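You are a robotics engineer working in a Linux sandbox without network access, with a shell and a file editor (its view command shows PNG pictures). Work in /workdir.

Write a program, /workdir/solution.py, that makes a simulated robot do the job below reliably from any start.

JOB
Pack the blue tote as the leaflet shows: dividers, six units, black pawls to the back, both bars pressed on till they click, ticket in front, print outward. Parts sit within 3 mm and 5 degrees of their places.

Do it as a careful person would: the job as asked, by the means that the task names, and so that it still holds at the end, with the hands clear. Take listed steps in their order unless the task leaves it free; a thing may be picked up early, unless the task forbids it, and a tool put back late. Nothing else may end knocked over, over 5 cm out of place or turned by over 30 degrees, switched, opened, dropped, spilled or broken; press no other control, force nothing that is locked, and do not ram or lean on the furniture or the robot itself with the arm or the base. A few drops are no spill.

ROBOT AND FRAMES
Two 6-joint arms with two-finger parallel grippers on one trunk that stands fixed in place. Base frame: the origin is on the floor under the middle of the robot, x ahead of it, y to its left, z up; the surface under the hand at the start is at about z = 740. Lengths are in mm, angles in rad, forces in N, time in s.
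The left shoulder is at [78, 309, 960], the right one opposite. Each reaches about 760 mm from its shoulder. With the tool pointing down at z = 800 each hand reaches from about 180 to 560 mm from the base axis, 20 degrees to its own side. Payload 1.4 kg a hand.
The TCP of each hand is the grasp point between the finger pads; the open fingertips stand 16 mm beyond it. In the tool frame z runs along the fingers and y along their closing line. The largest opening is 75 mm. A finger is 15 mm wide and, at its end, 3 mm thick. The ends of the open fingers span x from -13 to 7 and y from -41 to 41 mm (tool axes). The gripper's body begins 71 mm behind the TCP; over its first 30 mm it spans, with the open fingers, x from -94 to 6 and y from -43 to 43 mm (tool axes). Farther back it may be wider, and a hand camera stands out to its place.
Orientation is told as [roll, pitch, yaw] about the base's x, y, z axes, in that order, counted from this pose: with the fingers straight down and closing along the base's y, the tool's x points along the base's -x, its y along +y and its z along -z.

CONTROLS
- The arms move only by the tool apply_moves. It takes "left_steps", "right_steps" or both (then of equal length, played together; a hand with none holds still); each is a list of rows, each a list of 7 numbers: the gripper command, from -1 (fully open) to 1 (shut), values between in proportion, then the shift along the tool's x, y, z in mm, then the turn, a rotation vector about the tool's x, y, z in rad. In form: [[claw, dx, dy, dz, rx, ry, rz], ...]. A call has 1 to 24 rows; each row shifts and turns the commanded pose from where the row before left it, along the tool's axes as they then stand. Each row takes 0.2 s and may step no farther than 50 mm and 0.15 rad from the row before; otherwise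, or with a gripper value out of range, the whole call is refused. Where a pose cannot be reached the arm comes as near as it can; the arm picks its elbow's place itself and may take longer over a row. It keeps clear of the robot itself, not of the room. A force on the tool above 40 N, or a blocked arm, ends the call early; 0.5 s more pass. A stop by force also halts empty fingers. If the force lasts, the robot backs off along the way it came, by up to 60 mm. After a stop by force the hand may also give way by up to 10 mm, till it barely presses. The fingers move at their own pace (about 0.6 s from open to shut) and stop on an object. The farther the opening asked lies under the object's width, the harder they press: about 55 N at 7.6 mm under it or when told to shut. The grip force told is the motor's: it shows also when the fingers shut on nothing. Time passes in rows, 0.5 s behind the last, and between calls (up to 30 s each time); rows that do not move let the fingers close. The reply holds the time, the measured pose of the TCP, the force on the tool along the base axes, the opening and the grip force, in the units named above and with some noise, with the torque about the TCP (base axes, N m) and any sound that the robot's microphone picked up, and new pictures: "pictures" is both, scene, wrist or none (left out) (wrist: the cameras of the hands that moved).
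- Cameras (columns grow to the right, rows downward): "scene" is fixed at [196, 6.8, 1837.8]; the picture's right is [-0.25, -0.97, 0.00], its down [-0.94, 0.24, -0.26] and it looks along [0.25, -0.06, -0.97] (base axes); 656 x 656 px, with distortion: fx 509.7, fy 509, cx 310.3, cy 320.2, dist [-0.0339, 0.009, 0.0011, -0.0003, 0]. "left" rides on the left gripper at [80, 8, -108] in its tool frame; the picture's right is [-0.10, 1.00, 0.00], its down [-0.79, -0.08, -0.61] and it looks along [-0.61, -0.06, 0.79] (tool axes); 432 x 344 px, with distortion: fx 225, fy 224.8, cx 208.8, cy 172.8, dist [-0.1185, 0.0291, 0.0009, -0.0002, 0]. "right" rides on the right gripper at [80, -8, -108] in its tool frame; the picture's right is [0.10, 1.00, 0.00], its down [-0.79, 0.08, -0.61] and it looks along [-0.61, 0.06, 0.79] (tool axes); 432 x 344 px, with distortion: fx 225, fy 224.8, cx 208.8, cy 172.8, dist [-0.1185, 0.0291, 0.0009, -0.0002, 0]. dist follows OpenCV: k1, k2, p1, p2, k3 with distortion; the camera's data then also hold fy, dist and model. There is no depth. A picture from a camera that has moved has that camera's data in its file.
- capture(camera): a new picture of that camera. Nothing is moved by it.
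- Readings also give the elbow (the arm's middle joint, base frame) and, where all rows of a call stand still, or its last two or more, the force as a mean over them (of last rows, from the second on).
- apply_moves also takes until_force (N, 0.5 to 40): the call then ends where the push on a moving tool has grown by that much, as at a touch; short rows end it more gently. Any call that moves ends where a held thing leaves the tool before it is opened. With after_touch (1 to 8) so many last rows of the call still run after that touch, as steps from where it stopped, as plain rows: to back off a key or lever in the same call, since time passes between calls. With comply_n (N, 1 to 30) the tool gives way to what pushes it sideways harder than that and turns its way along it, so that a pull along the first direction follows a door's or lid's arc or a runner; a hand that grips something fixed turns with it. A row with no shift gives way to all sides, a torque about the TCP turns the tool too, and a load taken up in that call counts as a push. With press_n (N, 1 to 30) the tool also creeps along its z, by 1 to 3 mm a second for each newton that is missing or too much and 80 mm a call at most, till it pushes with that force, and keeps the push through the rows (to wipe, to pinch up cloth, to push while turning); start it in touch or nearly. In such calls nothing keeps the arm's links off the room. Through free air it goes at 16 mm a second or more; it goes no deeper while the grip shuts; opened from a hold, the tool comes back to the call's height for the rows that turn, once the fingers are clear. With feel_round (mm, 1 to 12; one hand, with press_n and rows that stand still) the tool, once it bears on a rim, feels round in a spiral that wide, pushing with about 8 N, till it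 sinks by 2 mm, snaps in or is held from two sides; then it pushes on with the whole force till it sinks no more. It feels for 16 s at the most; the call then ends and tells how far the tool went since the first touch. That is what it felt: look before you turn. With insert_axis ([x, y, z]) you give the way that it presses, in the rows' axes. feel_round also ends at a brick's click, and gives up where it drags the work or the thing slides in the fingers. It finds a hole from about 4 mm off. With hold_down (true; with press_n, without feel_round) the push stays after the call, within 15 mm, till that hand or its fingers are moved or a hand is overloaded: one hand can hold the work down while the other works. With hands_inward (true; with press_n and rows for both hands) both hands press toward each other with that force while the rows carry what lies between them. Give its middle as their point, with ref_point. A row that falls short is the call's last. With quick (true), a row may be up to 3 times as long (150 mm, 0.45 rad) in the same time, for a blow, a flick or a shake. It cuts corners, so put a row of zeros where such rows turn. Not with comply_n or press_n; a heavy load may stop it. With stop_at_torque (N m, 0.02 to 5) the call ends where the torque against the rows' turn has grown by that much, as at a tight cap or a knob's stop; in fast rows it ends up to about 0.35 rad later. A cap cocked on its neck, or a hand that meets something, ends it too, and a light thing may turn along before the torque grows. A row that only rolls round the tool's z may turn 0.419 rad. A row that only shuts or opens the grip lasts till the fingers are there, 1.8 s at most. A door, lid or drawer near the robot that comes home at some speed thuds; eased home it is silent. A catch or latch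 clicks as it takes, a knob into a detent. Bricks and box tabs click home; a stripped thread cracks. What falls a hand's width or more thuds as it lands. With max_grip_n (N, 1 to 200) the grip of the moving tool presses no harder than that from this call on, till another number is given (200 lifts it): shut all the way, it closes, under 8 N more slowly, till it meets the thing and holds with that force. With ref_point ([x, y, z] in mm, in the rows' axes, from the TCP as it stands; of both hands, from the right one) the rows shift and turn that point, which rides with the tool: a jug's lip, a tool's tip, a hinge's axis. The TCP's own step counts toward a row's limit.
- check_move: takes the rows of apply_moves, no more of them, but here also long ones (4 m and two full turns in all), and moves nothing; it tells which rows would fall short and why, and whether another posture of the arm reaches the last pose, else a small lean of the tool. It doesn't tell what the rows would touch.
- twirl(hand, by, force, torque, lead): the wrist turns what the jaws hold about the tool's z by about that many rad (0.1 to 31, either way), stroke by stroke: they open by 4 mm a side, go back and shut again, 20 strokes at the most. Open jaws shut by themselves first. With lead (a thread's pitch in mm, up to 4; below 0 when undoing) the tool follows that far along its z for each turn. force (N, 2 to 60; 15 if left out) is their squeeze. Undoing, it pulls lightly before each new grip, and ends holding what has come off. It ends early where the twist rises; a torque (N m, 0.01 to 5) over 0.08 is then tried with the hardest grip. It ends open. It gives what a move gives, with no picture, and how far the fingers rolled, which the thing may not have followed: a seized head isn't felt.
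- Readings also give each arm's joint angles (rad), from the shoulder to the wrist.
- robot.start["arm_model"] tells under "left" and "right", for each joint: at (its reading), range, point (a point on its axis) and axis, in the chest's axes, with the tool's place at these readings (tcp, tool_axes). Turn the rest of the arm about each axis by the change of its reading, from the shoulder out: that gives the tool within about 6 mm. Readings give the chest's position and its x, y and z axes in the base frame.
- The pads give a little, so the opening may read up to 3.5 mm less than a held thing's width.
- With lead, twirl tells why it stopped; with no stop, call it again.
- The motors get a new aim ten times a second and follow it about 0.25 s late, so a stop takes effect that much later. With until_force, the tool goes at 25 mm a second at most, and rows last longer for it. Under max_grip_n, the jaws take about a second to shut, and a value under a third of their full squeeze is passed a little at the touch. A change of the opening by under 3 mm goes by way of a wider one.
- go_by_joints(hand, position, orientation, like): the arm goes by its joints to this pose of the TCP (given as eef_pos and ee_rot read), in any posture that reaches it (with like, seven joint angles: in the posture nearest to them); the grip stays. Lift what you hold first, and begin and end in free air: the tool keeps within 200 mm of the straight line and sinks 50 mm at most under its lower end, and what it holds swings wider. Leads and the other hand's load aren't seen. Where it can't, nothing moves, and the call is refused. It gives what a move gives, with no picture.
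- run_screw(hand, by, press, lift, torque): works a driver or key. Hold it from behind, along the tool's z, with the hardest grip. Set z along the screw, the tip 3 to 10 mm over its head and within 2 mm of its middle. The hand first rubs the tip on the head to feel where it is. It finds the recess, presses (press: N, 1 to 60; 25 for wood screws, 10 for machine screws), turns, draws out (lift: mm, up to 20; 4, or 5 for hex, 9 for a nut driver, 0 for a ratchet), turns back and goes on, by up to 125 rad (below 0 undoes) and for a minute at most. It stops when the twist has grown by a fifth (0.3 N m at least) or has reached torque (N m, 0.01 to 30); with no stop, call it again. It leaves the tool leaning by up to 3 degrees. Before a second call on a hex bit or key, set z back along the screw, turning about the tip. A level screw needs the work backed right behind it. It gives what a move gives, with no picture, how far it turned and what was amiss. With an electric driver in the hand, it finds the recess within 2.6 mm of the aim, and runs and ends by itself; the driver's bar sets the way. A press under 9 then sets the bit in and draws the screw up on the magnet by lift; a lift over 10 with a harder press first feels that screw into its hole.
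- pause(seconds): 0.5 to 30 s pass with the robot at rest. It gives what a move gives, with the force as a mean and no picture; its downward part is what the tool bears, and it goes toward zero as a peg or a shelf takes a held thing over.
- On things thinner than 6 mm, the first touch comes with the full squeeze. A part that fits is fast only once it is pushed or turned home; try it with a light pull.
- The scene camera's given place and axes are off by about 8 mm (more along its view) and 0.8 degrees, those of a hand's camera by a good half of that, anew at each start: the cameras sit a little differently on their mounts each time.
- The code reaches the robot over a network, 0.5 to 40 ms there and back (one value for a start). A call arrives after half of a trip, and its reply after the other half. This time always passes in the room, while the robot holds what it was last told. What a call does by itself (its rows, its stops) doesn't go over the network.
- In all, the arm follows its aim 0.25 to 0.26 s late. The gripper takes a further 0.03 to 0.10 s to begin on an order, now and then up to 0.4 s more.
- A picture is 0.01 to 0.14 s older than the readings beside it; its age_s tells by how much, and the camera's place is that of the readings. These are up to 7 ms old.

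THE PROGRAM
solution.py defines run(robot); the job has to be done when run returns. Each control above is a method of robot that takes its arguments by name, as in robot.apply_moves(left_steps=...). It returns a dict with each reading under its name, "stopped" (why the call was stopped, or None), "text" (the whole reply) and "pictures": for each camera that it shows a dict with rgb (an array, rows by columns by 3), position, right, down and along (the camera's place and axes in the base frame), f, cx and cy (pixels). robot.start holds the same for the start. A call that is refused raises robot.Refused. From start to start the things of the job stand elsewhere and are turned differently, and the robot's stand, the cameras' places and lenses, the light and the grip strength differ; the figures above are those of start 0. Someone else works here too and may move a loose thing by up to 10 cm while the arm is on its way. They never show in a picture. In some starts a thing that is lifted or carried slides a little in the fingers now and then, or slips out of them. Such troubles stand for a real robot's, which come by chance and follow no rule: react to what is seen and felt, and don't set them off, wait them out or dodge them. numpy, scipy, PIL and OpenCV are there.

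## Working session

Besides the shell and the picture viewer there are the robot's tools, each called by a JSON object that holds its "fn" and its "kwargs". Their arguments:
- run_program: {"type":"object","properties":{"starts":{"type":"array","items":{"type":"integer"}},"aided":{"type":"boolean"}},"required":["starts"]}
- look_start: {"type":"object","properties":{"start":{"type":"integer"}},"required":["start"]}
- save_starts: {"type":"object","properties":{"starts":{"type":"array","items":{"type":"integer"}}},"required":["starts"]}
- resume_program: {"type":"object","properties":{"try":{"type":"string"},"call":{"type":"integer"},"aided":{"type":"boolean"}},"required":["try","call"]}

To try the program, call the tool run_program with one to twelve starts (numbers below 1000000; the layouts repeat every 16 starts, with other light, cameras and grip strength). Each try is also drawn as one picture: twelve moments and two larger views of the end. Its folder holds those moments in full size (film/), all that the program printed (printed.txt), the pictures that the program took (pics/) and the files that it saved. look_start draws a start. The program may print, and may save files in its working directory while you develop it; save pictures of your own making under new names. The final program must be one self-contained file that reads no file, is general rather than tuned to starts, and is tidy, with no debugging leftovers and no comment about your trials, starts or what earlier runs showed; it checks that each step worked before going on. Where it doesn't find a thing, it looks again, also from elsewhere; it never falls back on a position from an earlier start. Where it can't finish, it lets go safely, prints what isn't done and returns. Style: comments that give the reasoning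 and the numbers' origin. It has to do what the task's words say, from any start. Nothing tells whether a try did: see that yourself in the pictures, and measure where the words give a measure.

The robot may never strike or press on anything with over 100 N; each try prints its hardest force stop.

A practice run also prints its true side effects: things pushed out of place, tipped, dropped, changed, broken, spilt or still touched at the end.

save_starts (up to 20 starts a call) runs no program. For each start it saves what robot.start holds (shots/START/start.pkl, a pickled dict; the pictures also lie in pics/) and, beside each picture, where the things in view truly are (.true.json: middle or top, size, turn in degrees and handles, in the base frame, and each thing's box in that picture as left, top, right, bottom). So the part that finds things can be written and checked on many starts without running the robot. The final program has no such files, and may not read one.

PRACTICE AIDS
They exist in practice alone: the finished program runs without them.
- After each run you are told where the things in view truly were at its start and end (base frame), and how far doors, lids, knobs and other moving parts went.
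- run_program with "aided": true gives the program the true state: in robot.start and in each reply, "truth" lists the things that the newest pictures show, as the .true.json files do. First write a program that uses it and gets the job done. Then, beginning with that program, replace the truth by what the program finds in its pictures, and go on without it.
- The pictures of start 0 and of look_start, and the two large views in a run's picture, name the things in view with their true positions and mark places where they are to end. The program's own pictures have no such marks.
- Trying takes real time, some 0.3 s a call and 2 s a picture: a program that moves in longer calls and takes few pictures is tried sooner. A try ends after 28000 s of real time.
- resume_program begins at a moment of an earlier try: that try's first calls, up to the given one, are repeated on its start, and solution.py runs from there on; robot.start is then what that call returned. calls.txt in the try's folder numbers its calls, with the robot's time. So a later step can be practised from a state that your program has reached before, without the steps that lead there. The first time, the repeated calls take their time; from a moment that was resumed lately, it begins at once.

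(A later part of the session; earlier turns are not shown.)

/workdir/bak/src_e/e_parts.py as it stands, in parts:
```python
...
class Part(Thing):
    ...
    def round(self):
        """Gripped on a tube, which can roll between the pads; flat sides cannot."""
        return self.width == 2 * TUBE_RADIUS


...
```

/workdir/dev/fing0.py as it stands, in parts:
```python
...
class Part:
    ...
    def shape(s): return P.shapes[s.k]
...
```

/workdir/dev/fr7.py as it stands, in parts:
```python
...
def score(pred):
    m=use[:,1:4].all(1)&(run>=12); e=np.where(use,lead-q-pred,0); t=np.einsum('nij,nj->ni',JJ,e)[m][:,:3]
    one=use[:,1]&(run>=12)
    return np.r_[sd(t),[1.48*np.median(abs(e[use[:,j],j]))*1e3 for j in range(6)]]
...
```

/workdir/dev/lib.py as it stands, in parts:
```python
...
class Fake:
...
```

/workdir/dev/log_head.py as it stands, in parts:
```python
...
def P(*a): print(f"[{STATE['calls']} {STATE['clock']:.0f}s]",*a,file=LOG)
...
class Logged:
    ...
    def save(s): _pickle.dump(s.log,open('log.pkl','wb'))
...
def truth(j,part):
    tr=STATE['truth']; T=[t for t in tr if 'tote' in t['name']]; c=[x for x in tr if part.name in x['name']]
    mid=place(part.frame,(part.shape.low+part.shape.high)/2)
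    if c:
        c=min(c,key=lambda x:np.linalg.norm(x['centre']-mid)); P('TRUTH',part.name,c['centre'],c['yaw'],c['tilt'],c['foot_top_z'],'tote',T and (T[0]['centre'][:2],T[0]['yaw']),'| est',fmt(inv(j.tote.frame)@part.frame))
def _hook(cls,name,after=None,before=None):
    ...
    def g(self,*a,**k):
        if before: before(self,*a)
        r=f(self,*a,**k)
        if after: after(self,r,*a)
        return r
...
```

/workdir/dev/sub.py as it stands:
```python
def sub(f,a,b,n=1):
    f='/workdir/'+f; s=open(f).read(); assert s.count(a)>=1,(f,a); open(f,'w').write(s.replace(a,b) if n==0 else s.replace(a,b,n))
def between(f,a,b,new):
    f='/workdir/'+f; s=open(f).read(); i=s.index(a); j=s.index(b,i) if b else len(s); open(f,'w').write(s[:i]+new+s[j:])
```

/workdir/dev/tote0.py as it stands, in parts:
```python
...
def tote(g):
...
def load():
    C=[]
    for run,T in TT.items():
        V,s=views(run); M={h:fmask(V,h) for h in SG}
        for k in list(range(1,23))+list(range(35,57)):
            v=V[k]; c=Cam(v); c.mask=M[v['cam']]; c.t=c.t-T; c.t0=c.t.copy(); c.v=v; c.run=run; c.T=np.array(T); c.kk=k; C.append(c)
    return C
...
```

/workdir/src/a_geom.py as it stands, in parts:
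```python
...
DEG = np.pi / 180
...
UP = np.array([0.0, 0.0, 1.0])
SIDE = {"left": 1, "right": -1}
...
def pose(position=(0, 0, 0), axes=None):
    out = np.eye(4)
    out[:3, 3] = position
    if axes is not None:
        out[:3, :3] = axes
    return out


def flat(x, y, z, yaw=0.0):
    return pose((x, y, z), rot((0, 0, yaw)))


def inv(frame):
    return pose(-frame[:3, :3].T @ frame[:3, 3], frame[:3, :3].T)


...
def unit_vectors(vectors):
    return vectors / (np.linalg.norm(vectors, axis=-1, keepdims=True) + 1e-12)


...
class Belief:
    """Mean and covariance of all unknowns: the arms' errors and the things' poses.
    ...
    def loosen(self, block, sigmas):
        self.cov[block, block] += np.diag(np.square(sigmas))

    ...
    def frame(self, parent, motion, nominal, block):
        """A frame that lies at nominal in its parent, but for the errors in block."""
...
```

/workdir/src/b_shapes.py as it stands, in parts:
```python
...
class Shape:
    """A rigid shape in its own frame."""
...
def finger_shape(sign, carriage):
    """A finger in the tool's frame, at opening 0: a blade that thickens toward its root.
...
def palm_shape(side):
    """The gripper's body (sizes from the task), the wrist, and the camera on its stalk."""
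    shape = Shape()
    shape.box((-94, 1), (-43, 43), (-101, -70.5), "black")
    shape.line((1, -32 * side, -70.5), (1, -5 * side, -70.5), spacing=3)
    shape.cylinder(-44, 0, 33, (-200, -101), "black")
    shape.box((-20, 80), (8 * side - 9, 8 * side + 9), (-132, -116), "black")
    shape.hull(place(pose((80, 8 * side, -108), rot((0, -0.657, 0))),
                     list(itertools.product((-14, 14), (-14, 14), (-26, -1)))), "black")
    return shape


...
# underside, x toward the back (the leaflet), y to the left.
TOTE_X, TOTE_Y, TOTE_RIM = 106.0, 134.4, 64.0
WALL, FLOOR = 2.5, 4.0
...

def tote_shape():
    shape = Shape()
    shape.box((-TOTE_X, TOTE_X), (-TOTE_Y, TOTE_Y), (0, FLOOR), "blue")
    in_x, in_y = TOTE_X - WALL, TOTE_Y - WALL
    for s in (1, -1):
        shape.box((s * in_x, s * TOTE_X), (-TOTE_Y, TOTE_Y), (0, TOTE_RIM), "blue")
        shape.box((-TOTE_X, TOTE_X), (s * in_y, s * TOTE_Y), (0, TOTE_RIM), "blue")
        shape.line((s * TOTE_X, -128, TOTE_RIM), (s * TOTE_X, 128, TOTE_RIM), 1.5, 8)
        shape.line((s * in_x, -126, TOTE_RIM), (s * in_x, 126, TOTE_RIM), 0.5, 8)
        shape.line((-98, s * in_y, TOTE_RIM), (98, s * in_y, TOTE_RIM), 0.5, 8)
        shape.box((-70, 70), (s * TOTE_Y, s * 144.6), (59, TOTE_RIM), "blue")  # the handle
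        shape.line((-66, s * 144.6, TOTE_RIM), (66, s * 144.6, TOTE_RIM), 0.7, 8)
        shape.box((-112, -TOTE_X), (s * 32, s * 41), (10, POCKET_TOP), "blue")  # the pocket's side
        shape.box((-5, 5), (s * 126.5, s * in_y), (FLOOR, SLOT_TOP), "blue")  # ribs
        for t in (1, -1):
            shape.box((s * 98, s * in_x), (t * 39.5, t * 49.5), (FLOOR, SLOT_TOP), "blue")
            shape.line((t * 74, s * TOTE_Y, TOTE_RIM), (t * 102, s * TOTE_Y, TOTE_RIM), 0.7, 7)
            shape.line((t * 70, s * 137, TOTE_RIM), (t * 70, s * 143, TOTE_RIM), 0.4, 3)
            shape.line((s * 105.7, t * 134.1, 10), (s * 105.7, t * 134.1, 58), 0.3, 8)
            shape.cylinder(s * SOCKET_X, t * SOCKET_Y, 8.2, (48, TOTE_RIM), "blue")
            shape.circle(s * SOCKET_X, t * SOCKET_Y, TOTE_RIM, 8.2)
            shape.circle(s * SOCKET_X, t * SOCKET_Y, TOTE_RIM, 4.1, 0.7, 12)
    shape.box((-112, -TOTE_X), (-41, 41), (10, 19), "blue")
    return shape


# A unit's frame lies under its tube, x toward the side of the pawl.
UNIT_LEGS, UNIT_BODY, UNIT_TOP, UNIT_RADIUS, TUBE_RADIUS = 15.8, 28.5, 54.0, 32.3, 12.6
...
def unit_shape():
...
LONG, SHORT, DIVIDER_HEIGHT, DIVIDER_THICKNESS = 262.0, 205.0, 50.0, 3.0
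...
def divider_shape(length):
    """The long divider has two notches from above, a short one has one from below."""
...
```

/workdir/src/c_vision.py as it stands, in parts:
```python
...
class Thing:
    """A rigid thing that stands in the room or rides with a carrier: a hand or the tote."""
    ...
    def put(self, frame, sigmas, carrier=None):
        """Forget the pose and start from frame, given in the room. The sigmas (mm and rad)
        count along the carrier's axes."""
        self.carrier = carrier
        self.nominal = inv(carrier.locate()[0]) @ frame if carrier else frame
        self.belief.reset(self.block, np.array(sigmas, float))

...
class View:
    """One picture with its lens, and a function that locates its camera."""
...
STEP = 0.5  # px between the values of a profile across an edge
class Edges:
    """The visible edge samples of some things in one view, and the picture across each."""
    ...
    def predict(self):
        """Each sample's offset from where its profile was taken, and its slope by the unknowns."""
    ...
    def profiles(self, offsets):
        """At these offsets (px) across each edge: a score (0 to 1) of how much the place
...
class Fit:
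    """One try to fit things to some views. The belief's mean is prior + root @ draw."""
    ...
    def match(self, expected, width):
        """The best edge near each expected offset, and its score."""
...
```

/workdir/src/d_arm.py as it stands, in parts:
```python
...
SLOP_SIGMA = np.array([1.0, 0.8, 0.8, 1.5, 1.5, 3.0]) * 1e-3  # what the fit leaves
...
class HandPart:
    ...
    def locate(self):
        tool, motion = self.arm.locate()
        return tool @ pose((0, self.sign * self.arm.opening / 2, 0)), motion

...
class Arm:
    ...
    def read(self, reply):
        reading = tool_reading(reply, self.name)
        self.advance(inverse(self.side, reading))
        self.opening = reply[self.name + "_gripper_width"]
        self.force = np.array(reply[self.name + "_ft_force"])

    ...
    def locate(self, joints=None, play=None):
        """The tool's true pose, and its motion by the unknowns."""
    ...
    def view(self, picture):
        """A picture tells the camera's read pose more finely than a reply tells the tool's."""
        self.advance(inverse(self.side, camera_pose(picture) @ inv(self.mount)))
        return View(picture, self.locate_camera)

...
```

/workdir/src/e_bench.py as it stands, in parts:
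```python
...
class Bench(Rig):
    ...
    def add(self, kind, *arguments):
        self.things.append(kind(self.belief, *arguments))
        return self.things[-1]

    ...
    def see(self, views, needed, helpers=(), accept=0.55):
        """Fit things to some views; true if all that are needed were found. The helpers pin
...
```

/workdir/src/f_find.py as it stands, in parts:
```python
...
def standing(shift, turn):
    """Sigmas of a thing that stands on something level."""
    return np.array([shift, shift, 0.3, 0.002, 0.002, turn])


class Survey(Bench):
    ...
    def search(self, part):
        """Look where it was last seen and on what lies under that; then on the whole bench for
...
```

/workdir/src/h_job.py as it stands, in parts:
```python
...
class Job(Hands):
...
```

```bash
cd /workdir/runs; cat > /tmp/d.py <<'E'
import re,glob,numpy as np,pickle
np.set_printoptions(precision=2,suppress=True,linewidth=170)
run='034_start90'
L=[x for x in pickle.load(open(run+'/log.pkl','rb')) if x[0]!='note']
for i in range(252,261):
    n,k,r=L[i]; t=r.get('truth')
    print(i,n,r.get('right_gripper_width'),t and [(x['centre'],x['yaw'],x['tilt']) for x in t if 'unit' in x['name'] and x['centre'][1]<0], t and [x['centre'] for x in t if 'tote' in x['name']])
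E
python /tmp/d.py; awk -F'[][ ]' '$2>=237 && $2<=259' 034_start90/log.txt | cut -c1-175
```

```text
252 capture None [([602.0, -23.0, 776.0], 180.0, 1)] [[552.0, 65.0, 772.0]]
253 apply_moves 24.9 [([603.0, -24.0, 777.0], 180.0, 1)] [[552.0, 65.0, 772.0]]
254 apply_moves 24.9 [([602.0, -23.0, 777.0], 180.0, 1)] [[552.0, 65.0, 772.0]]
255 apply_moves 24.9 [([601.0, -24.0, 771.0], 180.0, 0)] [[552.0, 65.0, 772.0]]
256 apply_moves 41.7 [([601.0, -24.0, 771.0], 180.0, 0)] [[552.0, 65.0, 772.0]]
257 apply_moves 41.7 [([601.0, -24.0, 771.0], 180.0, 0)] [[552.0, 65.0, 772.0]]
258 apply_moves 74.9 [([601.0, -24.0, 771.0], 180.0, 0)] [[552.0, 65.0, 772.0]]
259 capture None [([601.0, -24.0, 771.0], 180.0, 0)] [[552.0, 65.0, 772.0]]
260 apply_moves 74.9 [([601.0, -24.0, 771.0], 180.0, 0)] [[552.0, 65.0, 772.0]]
[238 413s] see#107 True unit:0.78 tote:0.70 rack:0.65 doubt 3.6 [ 0.3 -1.   0.7] r[-0.1 -0.1 -0.2]
[240 416s]   move right by [  0.8  -2.5 -40.6] err [-0.5  1.3  1.9] r[ 0.1 -0.1  0.1] F [ 0.3 -0.3  0.9] 
[241 416s] see#108 True unit:0.84 tote:0.51 rack:0.75 doubt 1.6 [-0.5  3.  -0.6] r[ 0.  -0.   0.1]
[242 418s]   move right by [  1.2   2.3 -31.8] err [ 0.9 -0.4  1.8] r[ 0.1 -0.   0. ] F [2.3 0.8 0.3] 
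[242 418s]   aim True in 0: 0.7 -> [-0.5  0.7 -0.   0.  -0.1 -0. ]
[243 420s]   land 0 err [-0.  -1.3 -2.9] F [ 0.6 -0.2 -1.3] 
[245 424s]   move right by [ 0.  0. 78.] err [-0.8 -0.2  0.1] r[-0.  0.  0.] F [-2.2 -0.3 -0.8] 
[245 424s]   width 24.9
[246 424s] see#109 True tote:0.62 doubt 1.4 [-0.2  0.3  0.4] r[ 0.  -0.1  0.1]
[246 424s] see#110 True unit:0.82 doubt 8.0 [ 2.7 -0.  -0.1] r[-0.   0.3 -0.1]
[246 424s]   load True [ 58.6 -91.2  82. ] r[-0.3  0.4 -0.3] inhand [-2.   0.   1.8  0.   0.3  0. ]
[247 426s]   move right by [-2.8  2.1 -0.1] err [-0.9 -0.2 -2.9] r[-0.2  0.3  0. ] F [ 3.4  1.9 -1. ] 
[248 428s]   move right by [  0.9   0.2 -20.1] err [-0.   0.2 -0.6] r[-0.1  0.1 -0. ] F [-1.7 -0.9 -0.4] 
[249 430s]   move right by [  0.   -0.2 -20. ] err [-0.3  0.  -2.3] r[-0.2  0.2 -0.1] F [ 1.6  1.7 -0.9] 
[250 432s]   move right by [  0.3  -0.  -12.1] err [-1.5 -0.1 -1.5] r[-0.   0.4  0.2] F [ 3.   2.2 -0.5] 
[250 432s]   lowered True 20 [-1.9  0.  18.3 -1.9 -0.1 18.5 -1.8 -0.1 18.5] F [ 3.   2.2 -0.5]
[251 433s]   move right by [  2.6   0.8 -13.7] err [-0.4  0.3  0.5] r[0.1 0.2 0.2] F [1.2 0.8 0. ] 
[252 433s] see#111 True tote:0.65 doubt 2.0 [ 0.2 -0.1  0.5] r[-0. -0. -0.]
[252 433s] see#112 True unit:0.88 doubt 1.8 [-0.1 -0.   0.2] r[-0. -0.  0.]
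[252 433s]   load True [ 56.7 -87.3   8.8] r[ 0.3 -0.1  0.2] inhand [-2.1 -0.   1.5  0.1  0.3 -0. ]
[254 437s]   aim True in 2: 1.1 -> [ 0.3  0.2  0.   0.3  0.2  0.   0.3  0.2 -0.   0.1 -0.  -0. ]
[255 438s]   land 3.5 err [-0.7 -0.1 -0.5 -0.8 -0.2 -0.4 -0.7 -0.2 -0.3] F [-0.5  0.   0.3] 
[257 442s]   move right by [ 0.  0. 55.] err [1.6 0.9 1.9] r[ 0.2 -0.4 -0. ] F [0.8 1.6 0. ] 
[259 442s] see#113 True unit:0.83 tote:0.74 doubt 2.3 [-2.  -0.1 -0.4] r[ 0.  -0.  -0.2]
[259 442s] SITS True [-1.7  0.4 -0.2] r[-0.  -0.  -0.1]
[259 442s] TRUTH unit [601.0, -24.0, 771.0] 180.0 0 [744.0, 798.0] tote ([552.0, 65.0], -90.0) | est [ 54.6 -88.5   3.8] r[-0.  -0.  -0.1]
[259 442s] PICK left unit [430.3 366.3] 172 tip [ 0.6 -1.7 35.7] lean 25
```

```bash
cd /workdir/runs; cat > /tmp/d.py <<'E'
import re,glob,numpy as np,pickle,sys
from scipy.spatial.transform import Rotation as R
rows=[]
for f in sorted(sum((glob.glob(p+'*/log.txt') for p in sys.argv[1:]),[])):
    L=[x for x in pickle.load(open(f.replace('.txt','.pkl'),'rb')) if x[0]!='note']
    name=None
    for a in open(f):
        m=re.search(r'PICK (\w+) (\w+).*tip \[(.*?)\] lean (-?\d+)',a)
        if m: hand=m.group(1); name=m.group(2); lean=int(m.group(4))
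        m=re.search(r'\[(\d+) \d+s\]   load True \[(.*?)\] r\[(.*?)\] inhand \[(.*?)\]',a); kind=0
        if not m: m=re.search(r'\[(\d+) \d+s\] TRUTH unit .*est \[(.*?)\] r\[(.*?)\]()',a); kind=1
        if m and name=='unit':
            n=int(m.group(1)); r=L[n][2]; p=np.array(m.group(2).split(),float); Q=R.from_rotvec(np.radians(np.array(m.group(3).split(),float))).as_matrix()
            mid=p+Q@[-3.8,0,27]
            T=[t for t in r.get('truth',[]) if 'tote' in t['name']]; U=[t for t in r.get('truth',[]) if 'unit' in t['name']]
            if not T or not U or hand not in r['pictures']: continue
            c=np.array(T[0]['centre'])-(0,0,32); Y=R.from_euler('z',T[0]['yaw']+90,degrees=True).as_matrix()
            d=min((Y.T@(np.array(u['centre'])-c)-mid for u in U),key=np.linalg.norm)
            pic=r['pictures'][hand]; 
            if np.abs(d).max()<8 and abs(p[1])<100 and abs(p[0])<70: rows.append((kind,hand=='left',lean,*p,*d,*pic['along'],*pic['right'],*pic['position'],*(np.array(m.group(4).split(),float) if kind==0 else np.zeros(6)),int(f[:3]),int(f.split('start')[1].split('/')[0]),n))
np.save('/tmp/rows.npy',np.array(rows))
E
python /tmp/d.py 029 03[1234]; cat > /tmp/e.py <<'E'
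import numpy as np
np.set_printoptions(precision=2,suppress=True,linewidth=170)
A=np.load('/tmp/rows.npy'); kind,left,lean,p,d,al,ri,ih=A[:,0],A[:,1],A[:,2],A[:,3:6],A[:,6:9],A[:,9:12],A[:,12:15],A[:,18:24]
side=ri*(1,1,0); side/=np.linalg.norm(side,axis=1,keepdims=True); head=np.cross((0,0,1),side)*-1
D=np.c_[(d*head).sum(1),(d*side).sum(1),d[:,2]]
print('head.along',(head*al).sum(1)[lean>45].mean())
for nm,K in (('high',(kind==0)&(p[:,2]>40)),('hover',(kind==0)&(p[:,2]<20)),('released',kind==1)):
  print(nm,K.sum(),'xyz',d[K].mean(0),d[K].std(0))
  for lo,hi in ((-30,5),(5,20),(20,35),(35,61)):
    k=K&(lean>lo)&(lean<=hi); print('   ',lo,hi,k.sum(),'true-est (head,side,z)',D[k].mean(0),D[k].std(0),'inhand',ih[k,:3].mean(0),ih[k,:3].std(0))
E
python /tmp/e.py
```

```text
head.along 0.9877107341002602
high 259 xyz [-0.04 -0.4  -0.09] [0.8  1.21 0.54]
    -30 5 37 true-est (head,side,z) [ 0.19  0.02 -0.43] [0.58 0.46 0.53] inhand [ 0.65  0.04 -0.09] [0.65 0.07 0.58]
    5 20 77 true-est (head,side,z) [ 0.4  -0.05 -0.1 ] [0.73 0.51 0.49] inhand [ 0.28  0.06 -0.32] [0.79 0.11 0.76]
    20 35 91 true-est (head,side,z) [ 0.08 -0.48  0.04] [1.14 1.61 0.53] inhand [-0.09  0.01 -0.43] [0.86 0.23 0.83]
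    35 61 54 true-est (head,side,z) [ 0.36 -0.23 -0.03] [1.22 0.65 0.53] inhand [ 0.08  0.04 -0.74] [0.91 0.31 1.07]
hover 256 xyz [-0.18 -0.02 -0.17] [0.82 0.78 0.55]
    -30 5 38 true-est (head,side,z) [ 0.18  0.21 -0.23] [0.48 0.62 0.44] inhand [ 0.4   0.01 -0.12] [0.67 0.08 0.67]
    5 20 88 true-est (head,side,z) [0.1  0.09 0.04] [0.7  0.5  0.48] inhand [ 0.13  0.04 -0.36] [0.82 0.1  0.8 ]
    20 35 85 true-est (head,side,z) [-0.38  0.09 -0.13] [0.88 0.82 0.5 ] inhand [-0.42 -0.07 -0.46] [0.85 0.16 0.88]
    35 61 45 true-est (head,side,z) [ 0.13  0.07 -0.62] [1.2  0.95 0.58] inhand [-0.38 -0.01 -0.98] [0.92 0.33 1.11]
released 479 xyz [-0.28  0.18 -0.24] [0.67 0.58 0.28]
    -30 5 122 true-est (head,side,z) [-0.2   0.4  -0.32] [0.45 0.55 0.28] inhand [0. 0. 0.] [0. 0. 0.]
    5 20 165 true-est (head,side,z) [-0.4   0.26 -0.29] [0.69 0.57 0.31] inhand [0. 0. 0.] [0. 0. 0.]
    20 35 107 true-est (head,side,z) [-0.44  0.18 -0.12] [0.63 0.51 0.24] inhand [0. 0. 0.] [0. 0. 0.]
    35 61 85 true-est (head,side,z) [-0.21  0.05 -0.17] [0.66 0.69 0.21] inhand [0. 0. 0.] [0. 0. 0.]
```

```bash
cd /workdir/dev; cat lib.py rp.py | head -70; ls; awk -F'[][ ]' '$2>=497 && $2<=508' ../runs/034_start90/log.txt | cut -c1-150 | head -24
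```

```text
import os,glob
os.environ.setdefault('OMP_NUM_THREADS','1'); os.environ.setdefault('OPENBLAS_NUM_THREADS','1')
import pickle,time
for _f in sorted(glob.glob('/workdir/src/[a-z]_*.py')): exec(compile(open(_f).read(),_f,'exec'))
np.set_printoptions(precision=2,suppress=True,linewidth=170)
from data import views,sheet,grid
def overlay(view,sc=2,flip=True):
    e=view.fit.edges; im=cv2.resize(view.image.astype(np.uint8),None,fx=sc,fy=sc,interpolation=cv2.INTER_CUBIC)
    for p,g,m,n in zip(e.pixels,getattr(view.fit,'good',[]),getattr(view.fit,'miss',[]),e.normal):
        cv2.circle(im,tuple(int(round(x)) for x in (p+.5)*sc-.5),1,(0,255,0) if g else (255,0,0),-1)
    return im[::-1,::-1] if flip and im.shape[0]!=im.shape[1] else im
def shots(run):
    L=pickle.load(open(f'/workdir/runs/{run}/log.pkl','rb')); out=[]; note=None; last=L[0][2]
    for n,k,r in L:
        if n=='note': note=k
        elif n=='capture':
            p=dict(r['pictures'][k['camera']]); p.update(note); p['last']=last; out.append(p)
        else: last=r
    return out,L[0][2]
class Fake:
    def __init__(s,start): s.start=start
def up(p): return p['rgb'][::-1,::-1]
def replay(run):
    """job with robot=None-like; yields (camera, view) while feeding the replies"""
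    L=pickle.load(open(glob.glob(f'/workdir/runs/{run}*')[0]+'/log.pkl','rb'))
    return L
def feed(j,L):
    for n,k,r in L[1:]:
        if n=='note': continue
        if n=='capture':
            c=k['camera']; p=r['pictures'][c]
            yield c,(j.arms[c].view(p) if c!='scene' else View(p,lambda p=p:j.belief.frame(np.eye(4),None,camera_pose(p),j.scene_error)))
        else:
            for a in j.arms.values(): a.read(r)
from lib import *
class Replay:
    """plays the logged replies back, whatever is asked"""
    class Refused(Exception): pass
    def __init__(s,run):
        s.L=[x for x in replay(run) if x[0]!='note']; s.start=s.L[0][2]; s.k=0
    def __getattr__(s,n):
        def f(**k):
            s.k+=1
            if s.k>=len(s.L) or s.L[s.k][0]!=n: raise StopIteration((s.k,n))
            return s.L[s.k][2]
        return f
C0.pkl
S0.pkl
S1.pkl
S7.pkl
an.pkl
an0.py
an1.py
an2.py
an3.py
an4.py
an5.py
an6.py
arr.py
bench.py
cal0.py
cal1.py
cal2.py
cal7.py
cmd.py
cmd2.py
crop.py
data.py
e1.py
e2.py
e3.py
e4.py
e5.py
e6.py
e7.py
e8.py
e9.py
ed.py
esterr.py
exp_head.py
fing0.py
fit.py
fr.pkl
fr0.py
fr1.py
fr2.py
fr3.py
fr4.py
fr5.py
fr6.py
fr7.py
free.pkl
free.py
full.py
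g0.py
g1.py
g2.py
g3.py
judge.py
k0.py
kin.py
kin_body.py
leaf.pkl
leaf.py
leafA.pkl
lib.py
log_head.py
mk.sh
mont.py
ortho.py
ov.py
ovs.py
pic.py
plan0.py
plan1.py
plan2.py
r1.py
rack0.py
rack1.py
rp.py
scene0.py
sfm.py
snap.py
snap_a.pkl
strokes.py
sub.py
t.py
t1.py
t2.py
t3.py
t4.py
t5.py
tk.py
tote0.py
tote1.py
tote2.py
tq.py
tr.py
unit0.py
unit1.py
vis0.py
x1.py
x2.py
x3.py
x4.py
x5.py
[497 846s] see#173 True unit:0.92 tote:0.78 doubt 2.0 [-0.5 -0.8 -0. ] r[ 0.   0.1 -0.2]
[497 846s] SITS True [ 0.  -0.7  0. ] r[ 0.  -0.  -0.1]
[497 846s] TRUTH unit [500.0, 154.0, 771.0] -180.0 0 [744.0, 798.0] tote ([552.0, 65.0], -90.0) | est [-48.7  88.2   4. ] r[ 0.  -0.  -0.1]
[500 852s] see#174 True tote:0.80 rack:0.63 doubt 1.4
[504 859s] see#175 True tote:0.77 rack:1.00 doubt 1.1
[508 867s] see#176 True tote:0.80 rack:0.54 doubt 1.1
[508 867s] see#177 True unit:0.90 doubt 1.3 [ 0.4 -0.3  0.1] r[0.  0.  0.4]
[508 867s] see#178 True unit:0.77 doubt 0.4 [-0.2 -0.1  0.3] r[ 0.  -0.  -0.1]
[508 867s] see#179 True unit:0.83 doubt 0.3 [0.  0.  0.1] r[-0.  -0.   0.1]
[508 867s] SITS True [-0.4 -1.2  0.5] r[ 0.  -0.   0.4]
[508 867s] TRUTH unit [499.0, 64.0, 771.0] -179.0 0 [744.0, 798.0] tote ([552.0, 65.0], -90.0) | est [-49.1  -1.2   4.5] r[ 0.  -0.   0.4]
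[508 867s] see#180 True unit:0.74 doubt 0.9 [ 0.7 -0.7  0.1] r[0.  0.  0.2]
[508 867s] see#181 True unit:0.78 doubt 0.5 [-0.2 -0.1  0.1] r[ 0. -0.  0.]
[508 867s] see#182 True unit:0.72 doubt 0.4 [0.  0.1 0.1] r[-0.  -0.  -0.3]
[508 867s] SITS True [ 1.2 -1.5  0.3] r[ 0.  -0.  -0.3]
[508 867s] TRUTH unit [605.0, 63.0, 771.0] -180.0 0 [744.0, 798.0] tote ([552.0, 65.0], -90.0) | est [57.5 -1.5  4.3] r[ 0.  -0.  -0.3]
[508 867s] see#183 True unit:0.84 doubt 1.0 [-0.2 -0.7  0. ] r[-0. -0.  0.]
[508 867s] see#184 True unit:0.59 doubt 0.4 [-0.2 -0.1  0.3] r[-0.  0.  0.]
[508 867s] see#185 True unit:0.78 doubt 0.4 [-0.   0.   0.1] r[-0. -0.  0.]
[508 867s] SITS True [-2.1 -0.4  0.2] r[-0. -0. -0.]
[508 867s] TRUTH unit [601.0, -24.0, 771.0] 180.0 0 [744.0, 798.0] tote ([552.0, 65.0], -90.0) | est [ 54.2 -89.3   4.2] r[-0. -0. -0.]
[508 867s] see#186 True unit:0.84 doubt 1.1 [0.5 1.1 0.2] r[-0.   0.   0.1]
[508 867s] see#187 True unit:0.93 doubt 0.7 [-0.5 -0.4  0.4] r[ 0.  -0.   0.1]
[508 867s] see#188 True unit:0.79 doubt 0.2 [-0.   0.1  0.2] r[ 0.  0. -0.]
```

```bash
cd /workdir/dev; cat > h0.py <<'E'
from lib import *
import sys
def frame_of(t):
    c=np.array(t['centre']); y=t['yaw']*DEG; n=t['name']
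    if 'tote' in n: return flat(*c[:2],740,y+np.pi/2)
    if 'unit' in n: return flat(*c[:2],t['foot_top_z'][0],y+np.pi)@pose((3.8,0,0))
    if 'divider' in n: return flat(*c[:2],t['foot_top_z'][0],y)
out=[]
for d in sys.argv[2:]:
    L=[x for x in pickle.load(open(d+'/log.pkl','rb')) if x[0]!='note']
    j=Job(Fake(L[0][2])); seen=0; txt=open(d+'/log.txt').read()
    import re
    sits=[int(x) for x in re.findall(r'\[(\d+) \d+s\] SITS',txt)]
    if not sits: continue
    fin=max(set(sits),key=sits.count)
    caps=[i for i,x in enumerate(L) if x[0]=='capture']
    insp=[i for i in caps if i<=fin][-3:] if sits.count(fin)>2 else []
    for i,(n,k,r) in enumerate(L):
        if i==0: continue
        if n!='capture':
            for a in j.arms.values(): a.read(r)
            continue
        c=k['camera']
        if c=='scene' or not (i<36 or i in sits or i in insp): continue
        T=[t for t in r['truth'] if 'tote' in t['name']]
        if not T: continue
        arm=j.arms[c]; v=arm.view(r['pictures'][c]); F=frame_of(T[0])
        if j.tote.nominal is None or i>36: j.tote.put(F,standing(0.3,0.003))
        us=[frame_of(t) for t in r['truth'] if 'unit' in t['name']]; ds=[(t['size'][0],frame_of(t)) for t in r['truth'] if 'divider' in t['name']]
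        for t in j.things[1:]: t.nominal=None
        for u,f in zip(j.units,us): u.put(f,np.zeros(6))
        sh=list(j.shorts)
        for s,f in ds: (j.long if s>250 else sh.pop()).put(f,np.zeros(6))
        if i>36: j.belief.loosen(arm.slop,SLOP_SIGMA*1.5)
        ok=j.see([v],[j.tote],accept=.6)
        if ok and i<36: j.see([v],arm.parts)
        if ok and i>36:
            I=inv(j.tote.frame)
            out.append(dict(run=d.split('/')[-1],call=i,insp=i in insp,arm=c,pic=r['pictures'][c],cam=I@v.locate()[0],units=[inv(F)@f for f in us],divs=[(s,inv(F)@f) for s,f in ds],
                hands=[(a.name,p.sign,I@p.frame) for a in j.arms.values() for p in a.parts],share=j.shares[j.tote]))
    print(d,len(out),flush=True)
pickle.dump(out,open(sys.argv[1],'wb'))
E
(python h0.py /tmp/h_a.pkl ../runs/029* ../runs/031* ../runs/034* > /tmp/h_a.txt 2>&1 &) ; time python h0.py /tmp/h_b.pkl ../runs/032* ../runs/033* | tail -2; sleep 20; tail -2 /tmp/h_a.txt
```

```text
../runs/033_start75 228
../runs/033_start76 237
../runs/034_start74 167
../runs/034_start90 180
real	2m17.367s
user	2m12.831s
sys	0m3.413s
```

```bash
cd /workdir/dev; cat > h1.py <<'E'
from lib import *
from scipy.spatial import cKDTree
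D=pickle.load(open('/tmp/h_a.pkl','rb'))+pickle.load(open('/tmp/h_b.pkl','rb'))
SH=dict(tote=tote_shape(),unit=unit_shape()); DV={262:divider_shape(LONG),205:divider_shape(SHORT)}
HS={(n,s):finger_shape(s,s==SIDE[n]) if s else palm_shape(SIDE[n]) for n in SIDE for s in (1,-1,0)}
Z=pose((0,0,740)); out=[]
for d in D:
    b=Belief(); tote=Thing(b,'tote',SH['tote']); tote.put(Z,np.zeros(6)); cam=b.add(np.ones(6))
    us=[]
    for f in d['units']:
        if abs(f[1,3])<100 and abs(f[0,3])<70 and f[2,3]<4.5: us.append(Thing(b,'unit',SH['unit'])); us[-1].put(Z@f,np.ones(6))
    v=View(d['pic'],lambda:b.frame(np.eye(4),None,Z@d['cam'],cam))
    hid=[(DV[int(s)],Z@f) for s,f in d['divs']]+[(HS[n,s],Z@f) for n,s,f in d['hands']]
    things=[tote]+us; e=Edges(v,things,hid); off,sl=e.predict()
    offs=np.arange(-6,6.1,STEP); score,slope=e.profiles(offs)
    idx=np.zeros(len(off),int); g=np.zeros((len(off),3)); own=np.zeros((len(off),3))
    for k,t in enumerate(things):
        m=e.owner==k; idx[m]=cKDTree(t.shape.points).query(e.local[m])[1]; g[m]=sl[m][:,t.block][:,:3]@t.frame[:3,:3]
        own[m]=sl[m][:,t.block][:,[0,1,5]]
    out.append(dict(run=d['run'],call=d['call'],insp=d['insp'],arm=d['arm'],owner=e.owner,idx=idx,g=g,own=own,cam=sl[:,cam],w=e.weights,hue=e.by_hue,sign=e.sign,score=score.astype('f4'),slope=slope.astype('f4'),units=[u.frame for u in us],campose=d['cam']))
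pickle.dump(out,open('/tmp/h1.pkl','wb'))
E
time python h1.py; cat > h2.py <<'E'
from lib import *
import scipy.sparse as sp, scipy.sparse.linalg as sla, sys
V=pickle.load(open('/tmp/h1.pkl','rb')); SH=dict(tote=tote_shape(),unit=unit_shape())
class M: offsets=np.arange(-6,6.1,STEP)
names={}; sig=[]
def par(key,s):
    if key not in names: names[key]=len(sig); sig.append(s)
    return names[key]
def group(kind,i):
    s=SH[kind]; e=s.edge_ids[i]; P=s.points[s.edge_ids==e]; p=s.points[i]; t=s.tangents[i]
    c=P.mean(0); closed=np.linalg.norm(P[0]-P[-1])<1.5*np.linalg.norm(P[0]-P[1]) and len(P)>5
    n=np.cross(t,UP); 
    if abs(t[2])>.9: n=unit_vectors(p*(1,1,0))
    n=n*np.sign(n@(p-c if closed else p*(1,1,0))+1e-9)
    if kind=='tote': key=(kind,round(abs(c[0])),round(abs(c[1])),round(c[2]),round(np.ptp(P,axis=0).max()))
    else: key=(kind,round(c[0]),round(c[1]),round(c[2]),round(np.ptp(P,axis=0).max()))
    return key,n
G={(k,i):group(k,i) for k in SH for i in range(len(SH[k].points))}
I,J,X=[],[],[]; r0=0
for vi,v in enumerate(V):
    for r,(o,i) in enumerate(zip(v['owner'],v['idx'])):
        kind='unit' if o else 'tote'; key,n=G[kind,i]
        ent=[(par(('cam',vi,a),3 if a<3 else .02),v['cam'][r,a]) for a in range(6)]
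        ent+=[(par(key+('n',),.5),v['g'][r]@n),(par(key+('z',),.5),v['g'][r,2])]
        ent+=[(par(('px',kind,bool(v['hue'][r]),int(v['sign'][r])),.3),1.)]
        if o:
            u=v['units'][o-1][:2,3].round(1); ent+=[(par(('u',v['run'],*u,a),(.41,.41,.008)[a]),v['own'][r,a]) for a in range(3)]
        for j,x in ent: I.append(r0+r); J.append(j); X.append(x)
    r0+=len(v['owner'])
A=sp.csr_matrix((X,(I,J))); sig=np.array(sig); M.score=np.concatenate([v['score'] for v in V]); M.slope=np.concatenate([v['slope'] for v in V]); w0=np.concatenate([v['w'] for v in V])
x=np.zeros(len(sig))
for width in (1.5,1.2,1.2,1,1,1):
    e=A@x; f,s=Fit.match(M,e,width); w=w0*s/.6**2/(1+((f-e)/(.6*width))**2)**2
    x=sla.spsolve((A.T@sp.diags(w)@A+sp.diags(1/sig**2)).tocsc(),A.T@(w*f))
    print(width,np.sqrt(np.average((f-A@x)**2,weights=w)))
for k,j in sorted(names.items(),key=str):
    if k[-1]=='n': print(k[:-1],'n %.2f z %.2f'%(x[j],x[names[k[:-1]+('z',)]]),'w %.0f'%(w@(abs(A[:,j]).toarray().ravel()>0)))
    if k[0]=='px': print(k,'%.2f'%x[j])
u=np.array([x[j] for k,j in names.items() if k[0]=='u']).reshape(-1,3); print(u.mean(0),u.std(0))
E
time python h2.py | sed 's/np.float64//g'
```

```text
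1.5 0.3181980458788397
1.2 0.2711393811405647
1.2 0.2676651118386938
1 0.2436454514927542
1 0.2427513306935527
1 0.24232443154239125
('px', 'tote', False, -1) 0.19
('px', 'tote', False, 0) -0.08
('px', 'tote', False, 1) -0.32
('px', 'tote', True, 1) 0.18
('px', 'unit', False, -1) 1.09
('px', 'unit', False, 0) -1.04
('px', 'unit', False, 1) -1.18
('px', 'unit', True, 1) 1.46
('tote', 0, 132, 64, 188) n 0.51 z 0.49 w 1123
('tote', 0, 145, 64, 124) n -0.22 z 0.14 w 1798
('tote', 104, 0, 64, 244) n 0.36 z 0.41 w 711
('tote', 106, 0, 64, 248) n -0.05 z -0.06 w 3114
('tote', 106, 134, 34, 40) n -1.23 z -0.00 w 251
('tote', 114, 89, 64, 16) n -0.05 z 0.11 w 6789
('tote', 114, 89, 64, 8) n -0.12 z -0.52 w 3971
('tote', 70, 140, 64, 3) n -0.39 z -0.02 w 1129
('tote', 88, 134, 64, 21) n -0.00 z -0.21 w 2963
('unit', -18, -32, 16, 28) n -0.97 z 0.05 w 12
('unit', -18, -32, 28, 28) n -1.00 z -0.16 w 5000
('unit', -18, 32, 16, 28) n -1.42 z 0.12 w 52
('unit', -18, 32, 28, 28) n -1.12 z 0.01 w 2757
('unit', -44, -1, 16, 60) n -1.44 z 0.12 w 79
('unit', -44, -1, 28, 60) n -0.98 z 0.62 w 1312
('unit', 0, 0, 54, 21) n 0.78 z 0.22 w 16836
('unit', 0, 0, 54, 25) n -0.97 z 0.23 w 4338
('unit', 20, -20, 16, 28) n -0.14 z 0.01 w 0
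('unit', 20, -20, 28, 28) n -0.98 z -0.04 w 1882
('unit', 20, 20, 16, 28) n -1.67 z 0.08 w 19
('unit', 20, 20, 28, 28) n -1.03 z 0.05 w 4558
('unit', 28, -19, 36, 23) n 0.77 z 0.00 w 8573
('unit', 28, -19, 36, 27) n -0.81 z 0.05 w 3611
[-0.07 -0.04 -0.  ] [0.27 0.3  0.  ]
real	0m10.856s
user	0m9.913s
sys	0m0.916s

real	0m4.239s
user	0m3.531s
sys	0m0.693s
```

```bash
cd /workdir/dev; python - <<'E'
s=open('h2.py').read()
s=s.replace("""ent+=[(par(('px',kind,bool(v['hue'][r]),int(v['sign'][r])),.3),1.)]""","""if MODE>1: ent+=[(par(key+('px',bool(v['hue'][r]),int(v['sign'][r])),.3),1.)]""").replace("names={}; sig=[]","names={}; sig=[]; MODE=int(sys.argv[1])")
s=s.replace("ent+=[(par(key+('n',),.5),v['g'][r]@n),(par(key+('z',),.5),v['g'][r,2])]","if MODE>0: ent+=[(par(key+('n',),.5),v['g'][r]@n),(par(key+('z',),.5),v['g'][r,2])]")
s=s[:s.index("for k,j in sorted")]
s=s.replace("    print(width","    if width==1.5:print(width")
s+='''
print('rms',np.sqrt(np.average((f-A@x)**2,weights=w)))
W=(abs(A)>0).T@w
for k,j in sorted(names.items(),key=str):
    if k[-1]=='n' and W[j]>200: print(k[:-1],'n %.2f z %.2f'%(x[j],x[names[k[:-1]+('z',)]]),'w %.0f'%W[j],[(q[-2:],round(x[i],2),int(W[i])) for q,i in names.items() if q[:6]==k[:5]+('px',) and W[i]>100])
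# per view estimate with the global parameters fixed
glob_=np.array([k[0] in('tote','unit') for k in names]); res=f-A@(x*glob_); r0=0; E=[]
for v in V:
    n=len(v['owner']); sl=slice(r0,r0+n); r0+=n; nu=len(v['units'])
    B=np.c_[v['cam'],np.concatenate([v['own']*(v['owner']==k+1)[:,None] for k in range(nu)],1)] if nu else None
    if B is None: continue
    P=np.diag(1/np.r_[[3]*3,[.02]*3,[2,2,.05]*nu]**2); N=B.T@(B*w[sl,None])+P; y=np.linalg.solve(N,B.T@(w[sl]*res[sl])); C=np.linalg.inv(N)
    for k in range(nu):
        if w[sl][v['owner']==k+1].sum()>15: E.append((v['insp'],*v['units'][k][:2,3],*y[6+3*k:8+3*k],*np.sqrt(np.diag(C))[6+3*k:8+3*k],hash((v['run'],*v['units'][k][:2,3].round(1)))%10**9))
E=np.array(E)
for nm,K in (('release',E[:,0]==0),('inspect',E[:,0]==1)):
    print(nm,K.sum(),'est-true',E[K,3:5].mean(0),E[K,3:5].std(0),'formal',E[K,5:7].mean(0))
    print('   ',*[E[K&(abs(E[:,1]-gx)<7)&(abs(E[:,2]-gy)<7),3:5].mean(0) for gx in(56,-49) for gy in(-89,0,89)])
    g=[E[K&(E[:,7]==h),3:5] for h in set(E[K,7])]; print('    within unit sd',np.sqrt(sum(((a-a.mean(0))**2).sum(0) for a in g)/sum(len(a)-1 for a in g)),'of means',np.std([a.mean(0) for a in g],0))
'''
open('h2.py','w').write(s)
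E
for m in 0 1 2; do echo MODE $m; python h2.py $m | sed 's/np.float64//g'; done
```

```text
MODE 0
1.5 0.41479104721419247
rms 0.3067113340134373
release 596 est-true [ 0.28 -0.22] [0.42 0.46] formal [0.58 0.56]
    [ 0.45 -0.54] [ 0.41 -0.1 ] [0.33 0.09] [ 0.04 -0.43] [ 0.01 -0.18] [0.08 0.11]
    within unit sd [0.25 0.28] of means [0.37 0.41]
inspect 514 est-true [ 0.34 -0.08] [0.4  0.46] formal [0.56 0.45]
    [ 0.52 -0.47] [ 0.64 -0.07] [0.5  0.24] [ 0.06 -0.29] [ 0.11 -0.18] [0.2  0.25]
    within unit sd [0.18 0.26] of means [0.37 0.41]
MODE 1
1.5 0.3773994233567999
rms 0.2802942933996276
('tote', 0, 132, 64, 188) n 0.26 z -0.09 w 1130 []
('tote', 0, 145, 64, 124) n -0.17 z -0.25 w 1763 []
('tote', 104, 0, 64, 244) n 0.19 z 0.06 w 697 []
('tote', 106, 0, 64, 248) n 0.06 z -0.42 w 2747 []
('tote', 106, 134, 34, 40) n -1.04 z -0.00 w 260 []
('tote', 114, 89, 64, 16) n 0.08 z -0.24 w 6428 []
('tote', 114, 89, 64, 8) n -0.09 z -0.98 w 4173 []
('tote', 70, 140, 64, 3) n -0.16 z -0.43 w 1060 []
('tote', 88, 134, 64, 21) n 0.02 z -0.60 w 2943 []
('unit', -18, -32, 28, 28) n 0.09 z -0.08 w 4304 []
('unit', -18, 32, 28, 28) n -0.09 z 0.22 w 2491 []
('unit', -44, -1, 28, 60) n 0.18 z 0.93 w 1212 []
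('unit', 0, 0, 54, 21) n -0.21 z 0.14 w 11623 []
('unit', 0, 0, 54, 25) n -0.10 z 0.61 w 3142 []
('unit', 20, -20, 28, 28) n 0.30 z -0.10 w 1812 []
('unit', 20, 20, 28, 28) n 0.17 z 0.17 w 4360 []
('unit', 28, -19, 36, 23) n -0.27 z -0.07 w 5540 []
('unit', 28, -19, 36, 27) n 0.03 z 0.70 w 2566 []
release 661 est-true [-0.08 -0.09] [0.39 0.44] formal [0.57 0.55]
    [-0.   -0.33] [-0.  0.] [-0.13  0.15] [-0.15 -0.24] [-0.24 -0.08] [-0.1   0.28]
    within unit sd [0.24 0.26] of means [0.34 0.4 ]
inspect 556 est-true [ 0.   -0.03] [0.39 0.44] formal [0.53 0.44]
    [ 0.16 -0.36] [ 0.23 -0.02] [0.07 0.28] [-0.2  -0.22] [-0.17 -0.12] [-0.07  0.24]
    within unit sd [0.19 0.21] of means [0.37 0.4 ]
MODE 2
1.5 0.30715555055545957
rms 0.23379890590433472
('tote', 0, 132, 64, 188) n 0.51 z 0.26 w 1168 [((False, 1), (-0.17), 453), ((True, 1), (0.3), 228), ((False, -1), (0.13), 420)]
('tote', 0, 145, 64, 124) n -0.02 z -0.10 w 1865 [((True, 1), (0.16), 1607), ((False, -1), (-0.48), 157)]
('tote', 104, 0, 64, 244) n 0.46 z 0.09 w 822 [((True, 1), (0.53), 496), ((False, -1), (0.45), 207)]
('tote', 106, 0, 64, 248) n 0.09 z 0.10 w 3202 [((True, 1), (-0.14), 2452), ((False, 0), (0.23), 133), ((False, -1), (0.04), 523)]
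('tote', 106, 134, 34, 40) n -1.02 z -0.00 w 268 [((True, 1), (-0.09), 247)]
('tote', 114, 89, 64, 16) n 0.03 z 0.18 w 6777 [((True, 1), (-0.02), 4229), ((False, 1), (-0.45), 610), ((False, 0), (-0.07), 416), ((False, -1), (0.16), 1519)]
('tote', 114, 89, 64, 8) n -0.10 z -0.60 w 4115 [((False, 0), (-0.07), 3446), ((True, 1), (0.26), 605)]
('tote', 70, 140, 64, 3) n -0.30 z -0.11 w 1135 [((True, 1), (0.12), 879), ((False, -1), (0.08), 217)]
('tote', 88, 134, 64, 21) n 0.38 z -0.41 w 3052 [((True, 1), (0.02), 2662), ((False, -1), (-0.75), 302)]
('unit', -18, -32, 28, 28) n -0.57 z 0.06 w 5410 [((True, 1), (1.15), 2901), ((False, -1), (0.37), 2508)]
('unit', -18, 32, 28, 28) n -0.45 z 0.21 w 2870 [((False, -1), (0.21), 1269), ((True, 1), (0.81), 1599)]
('unit', -44, -1, 28, 60) n -0.18 z 0.69 w 1318 [((False, -1), (0.19), 509), ((True, 1), (0.59), 809)]
('unit', 0, 0, 54, 21) n 0.83 z 0.06 w 17085 [((False, -1), (1.2), 9786), ((False, 1), (-1.18), 4395), ((True, 1), (1.34), 2817)]
('unit', 0, 0, 54, 25) n -0.86 z 0.19 w 4406 [((False, -1), (1.06), 2275), ((True, 1), (1.19), 1775), ((False, 1), (-1.21), 346)]
('unit', 20, -20, 28, 28) n -0.23 z 0.43 w 1956 [((True, 1), (0.58), 1276), ((False, -1), (0.03), 679)]
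('unit', 20, 20, 28, 28) n -0.41 z 0.27 w 4705 [((True, 1), (0.77), 3629), ((False, -1), (0.34), 1075)]
('unit', 28, -19, 36, 23) n 0.75 z -0.23 w 8658 [((True, 1), (1.59), 1923), ((False, 1), (-1.11), 2375), ((False, -1), (1.14), 4357)]
('unit', 28, -19, 36, 27) n -0.71 z -0.00 w 3612 [((True, 1), (1.33), 1433), ((False, -1), (0.99), 1711), ((False, 1), (-1.24), 464)]
release 729 est-true [-0.11 -0.06] [0.36 0.39] formal [0.54 0.55]
    [-0.13 -0.09] [-0.1  -0.03] [-0.16  0.02] [-0.07 -0.16] [-0.1 -0.1] [-0.04  0.05]
    within unit sd [0.16 0.17] of means [0.33 0.36]
inspect 637 est-true [-0.05 -0.07] [0.36 0.39] formal [0.51 0.42]
    [-0.1  -0.24] [-0.08 -0.06] [-0.04  0.06] [-0.03 -0.17] [-0.06 -0.1 ] [-0.03  0.1 ]
    within unit sd [0.12 0.15] of means [0.35 0.37]
```

```bash
cd /workdir/dev; cat >> h2.py <<'E'
print('tote only, then units');r0=0; E=[]
for v in V:
    n=len(v['owner']); sl=slice(r0,r0+n); r0+=n; m=v['owner']==0; ww=w[sl]; rr=res[sl]; B=v['cam']
    c=np.linalg.solve(B[m].T@(B[m]*ww[m,None])+np.diag(1/np.r_[[3]*3,[.02]*3]**2),B[m].T@(ww*rr)[m]); rr=rr-B@c
    for k in range(len(v['units'])):
        m=v['owner']==k+1; B=v['own'][m]
        if ww[m].sum()>15: E.append((v['insp'],*v['units'][k][:2,3],*np.linalg.solve(B.T@(B*ww[m,None])+np.diag([.1,.1,400]),B.T@(ww*rr)[m])[:2],0,0,hash((v['run'],*v['units'][k][:2,3].round(1)))%10**9))
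E=np.array(E)
for nm,K in (('release',E[:,0]==0),('inspect',E[:,0]==1)):
    print(nm,K.sum(),'est-true',E[K,3:5].mean(0),E[K,3:5].std(0))
    print('   ',*[E[K&(abs(E[:,1]-gx)<7)&(abs(E[:,2]-gy)<7),3:5].mean(0) for gx in(56,-49) for gy in(-89,0,89)])
    g=[E[K&(E[:,7]==h),3:5] for h in set(E[K,7])]; print('    within unit sd',np.sqrt(sum(((a-a.mean(0))**2).sum(0) for a in g)/sum(len(a)-1 for a in g)),'of means',np.std([a.mean(0) for a in g],0))
E
for m in 0 1; do echo MODE $m; python h2.py $m | tail -7; done
```

```text
MODE 0
tote only, then units
release 596 est-true [ 0.37 -0.32] [0.54 0.64]
    [ 0.57 -0.69] [ 0.52 -0.16] [0.45 0.05] [ 0.07 -0.68] [ 0.05 -0.28] [0.1  0.07]
    within unit sd [0.37 0.45] of means [0.45 0.6 ]
inspect 514 est-true [ 0.51 -0.09] [0.53 0.53]
    [ 0.84 -0.56] [ 0.92 -0.07] [0.68 0.27] [ 0.17 -0.31] [ 0.19 -0.18] [0.25 0.27]
    within unit sd [0.25 0.33] of means [0.49 0.46]
MODE 1
tote only, then units
release 661 est-true [-0.09 -0.12] [0.46 0.55]
    [ 0.01 -0.37] [-0.01  0.02] [-0.16  0.15] [-0.16 -0.36] [-0.26 -0.1 ] [-0.11  0.27]
    within unit sd [0.3  0.36] of means [0.38 0.52]
inspect 556 est-true [ 0.05 -0.04] [0.45 0.48]
    [ 0.26 -0.41] [ 0.32 -0.03] [0.11 0.27] [-0.18 -0.24] [-0.16 -0.12] [-0.06  0.26]
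    within unit sd [0.21 0.25] of means [0.43 0.44]
```

```bash
cd /workdir/dev; cat > ed.py <<'E'
from sub import *
f='src/b_shapes.py'
s=open('/workdir/'+f).read(); i=s.index('def tote_shape'); j=s.index("# A unit's frame")
b=s[i:j].replace('TOTE_RIM','rim').replace('''    shape = Shape()
''','''    """The rim is rounded and the sockets' bores are chamfered, so their edges show a little low."""
    shape, rim = Shape(), TOTE_RIM - 0.5
''').replace('rim, 4.1,','rim - 0.5, 4.1,')
open('/workdir/'+f,'w').write(s[:i]+b+s[j:])
E
python ed.py; python h1.py; python h2.py 0 | head -8;  python h2.py 1 | sed 's/np.float64//g' | head -26
```

```text
1.5 0.41752910539296323
rms 0.2968662148417772
release 647 est-true [ 0.06 -0.12] [0.39 0.44] formal [0.59 0.57]
    [ 0.18 -0.4 ] [ 0.15 -0.03] [0.04 0.13] [-0.07 -0.26] [-0.13 -0.07] [-0.    0.23]
    within unit sd [0.24 0.26] of means [0.34 0.39]
inspect 552 est-true [ 0.15 -0.05] [0.38 0.43] formal [0.55 0.45]
    [ 0.3  -0.39] [ 0.38 -0.02] [0.27 0.24] [-0.08 -0.25] [-0.04 -0.14] [0.06 0.24]
    within unit sd [0.18 0.21] of means [0.35 0.39]
1.5 0.3954374255859974
rms 0.280381738414229
('tote', 0, 132, 64, 188) n 0.27 z 0.21 w 1131 []
('tote', 0, 145, 64, 124) n -0.13 z 0.03 w 1753 []
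('tote', 104, 0, 64, 244) n 0.18 z 0.37 w 696 []
('tote', 106, 0, 64, 248) n 0.08 z -0.15 w 2728 []
('tote', 106, 134, 34, 40) n -1.04 z -0.00 w 259 []
('tote', 114, 89, 63, 8) n -0.09 z -0.18 w 3576 []
('tote', 114, 89, 64, 16) n 0.08 z 0.06 w 6323 []
('tote', 70, 140, 64, 3) n -0.12 z -0.15 w 1045 []
('tote', 88, 134, 64, 21) n 0.02 z -0.30 w 2961 []
('unit', -18, -32, 28, 28) n 0.08 z -0.24 w 4326 []
('unit', -18, 32, 28, 28) n -0.09 z 0.05 w 2497 []
('unit', -44, -1, 28, 60) n 0.18 z 0.78 w 1218 []
('unit', 0, 0, 54, 21) n -0.21 z -0.02 w 11701 []
('unit', 0, 0, 54, 25) n -0.11 z 0.45 w 3159 []
('unit', 20, -20, 28, 28) n 0.30 z -0.26 w 1817 []
('unit', 20, 20, 28, 28) n 0.17 z 0.01 w 4367 []
('unit', 28, -19, 36, 23) n -0.27 z -0.23 w 5543 []
('unit', 28, -19, 36, 27) n 0.02 z 0.54 w 2569 []
release 664 est-true [-0.08 -0.09] [0.39 0.44] formal [0.58 0.56]
    [ 0.   -0.34] [-0.01 -0.01] [-0.14  0.15] [-0.15 -0.23] [-0.24 -0.08] [-0.12  0.28]
    within unit sd [0.24 0.27] of means [0.34 0.4 ]
inspect 558 est-true [-0.   -0.04] [0.39 0.44] formal [0.53 0.45]
    [ 0.17 -0.37] [ 0.22 -0.02] [0.06 0.27] [-0.21 -0.22] [-0.18 -0.12] [-0.07  0.23]
    within unit sd [0.19 0.21] of means [0.37 0.41]
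```

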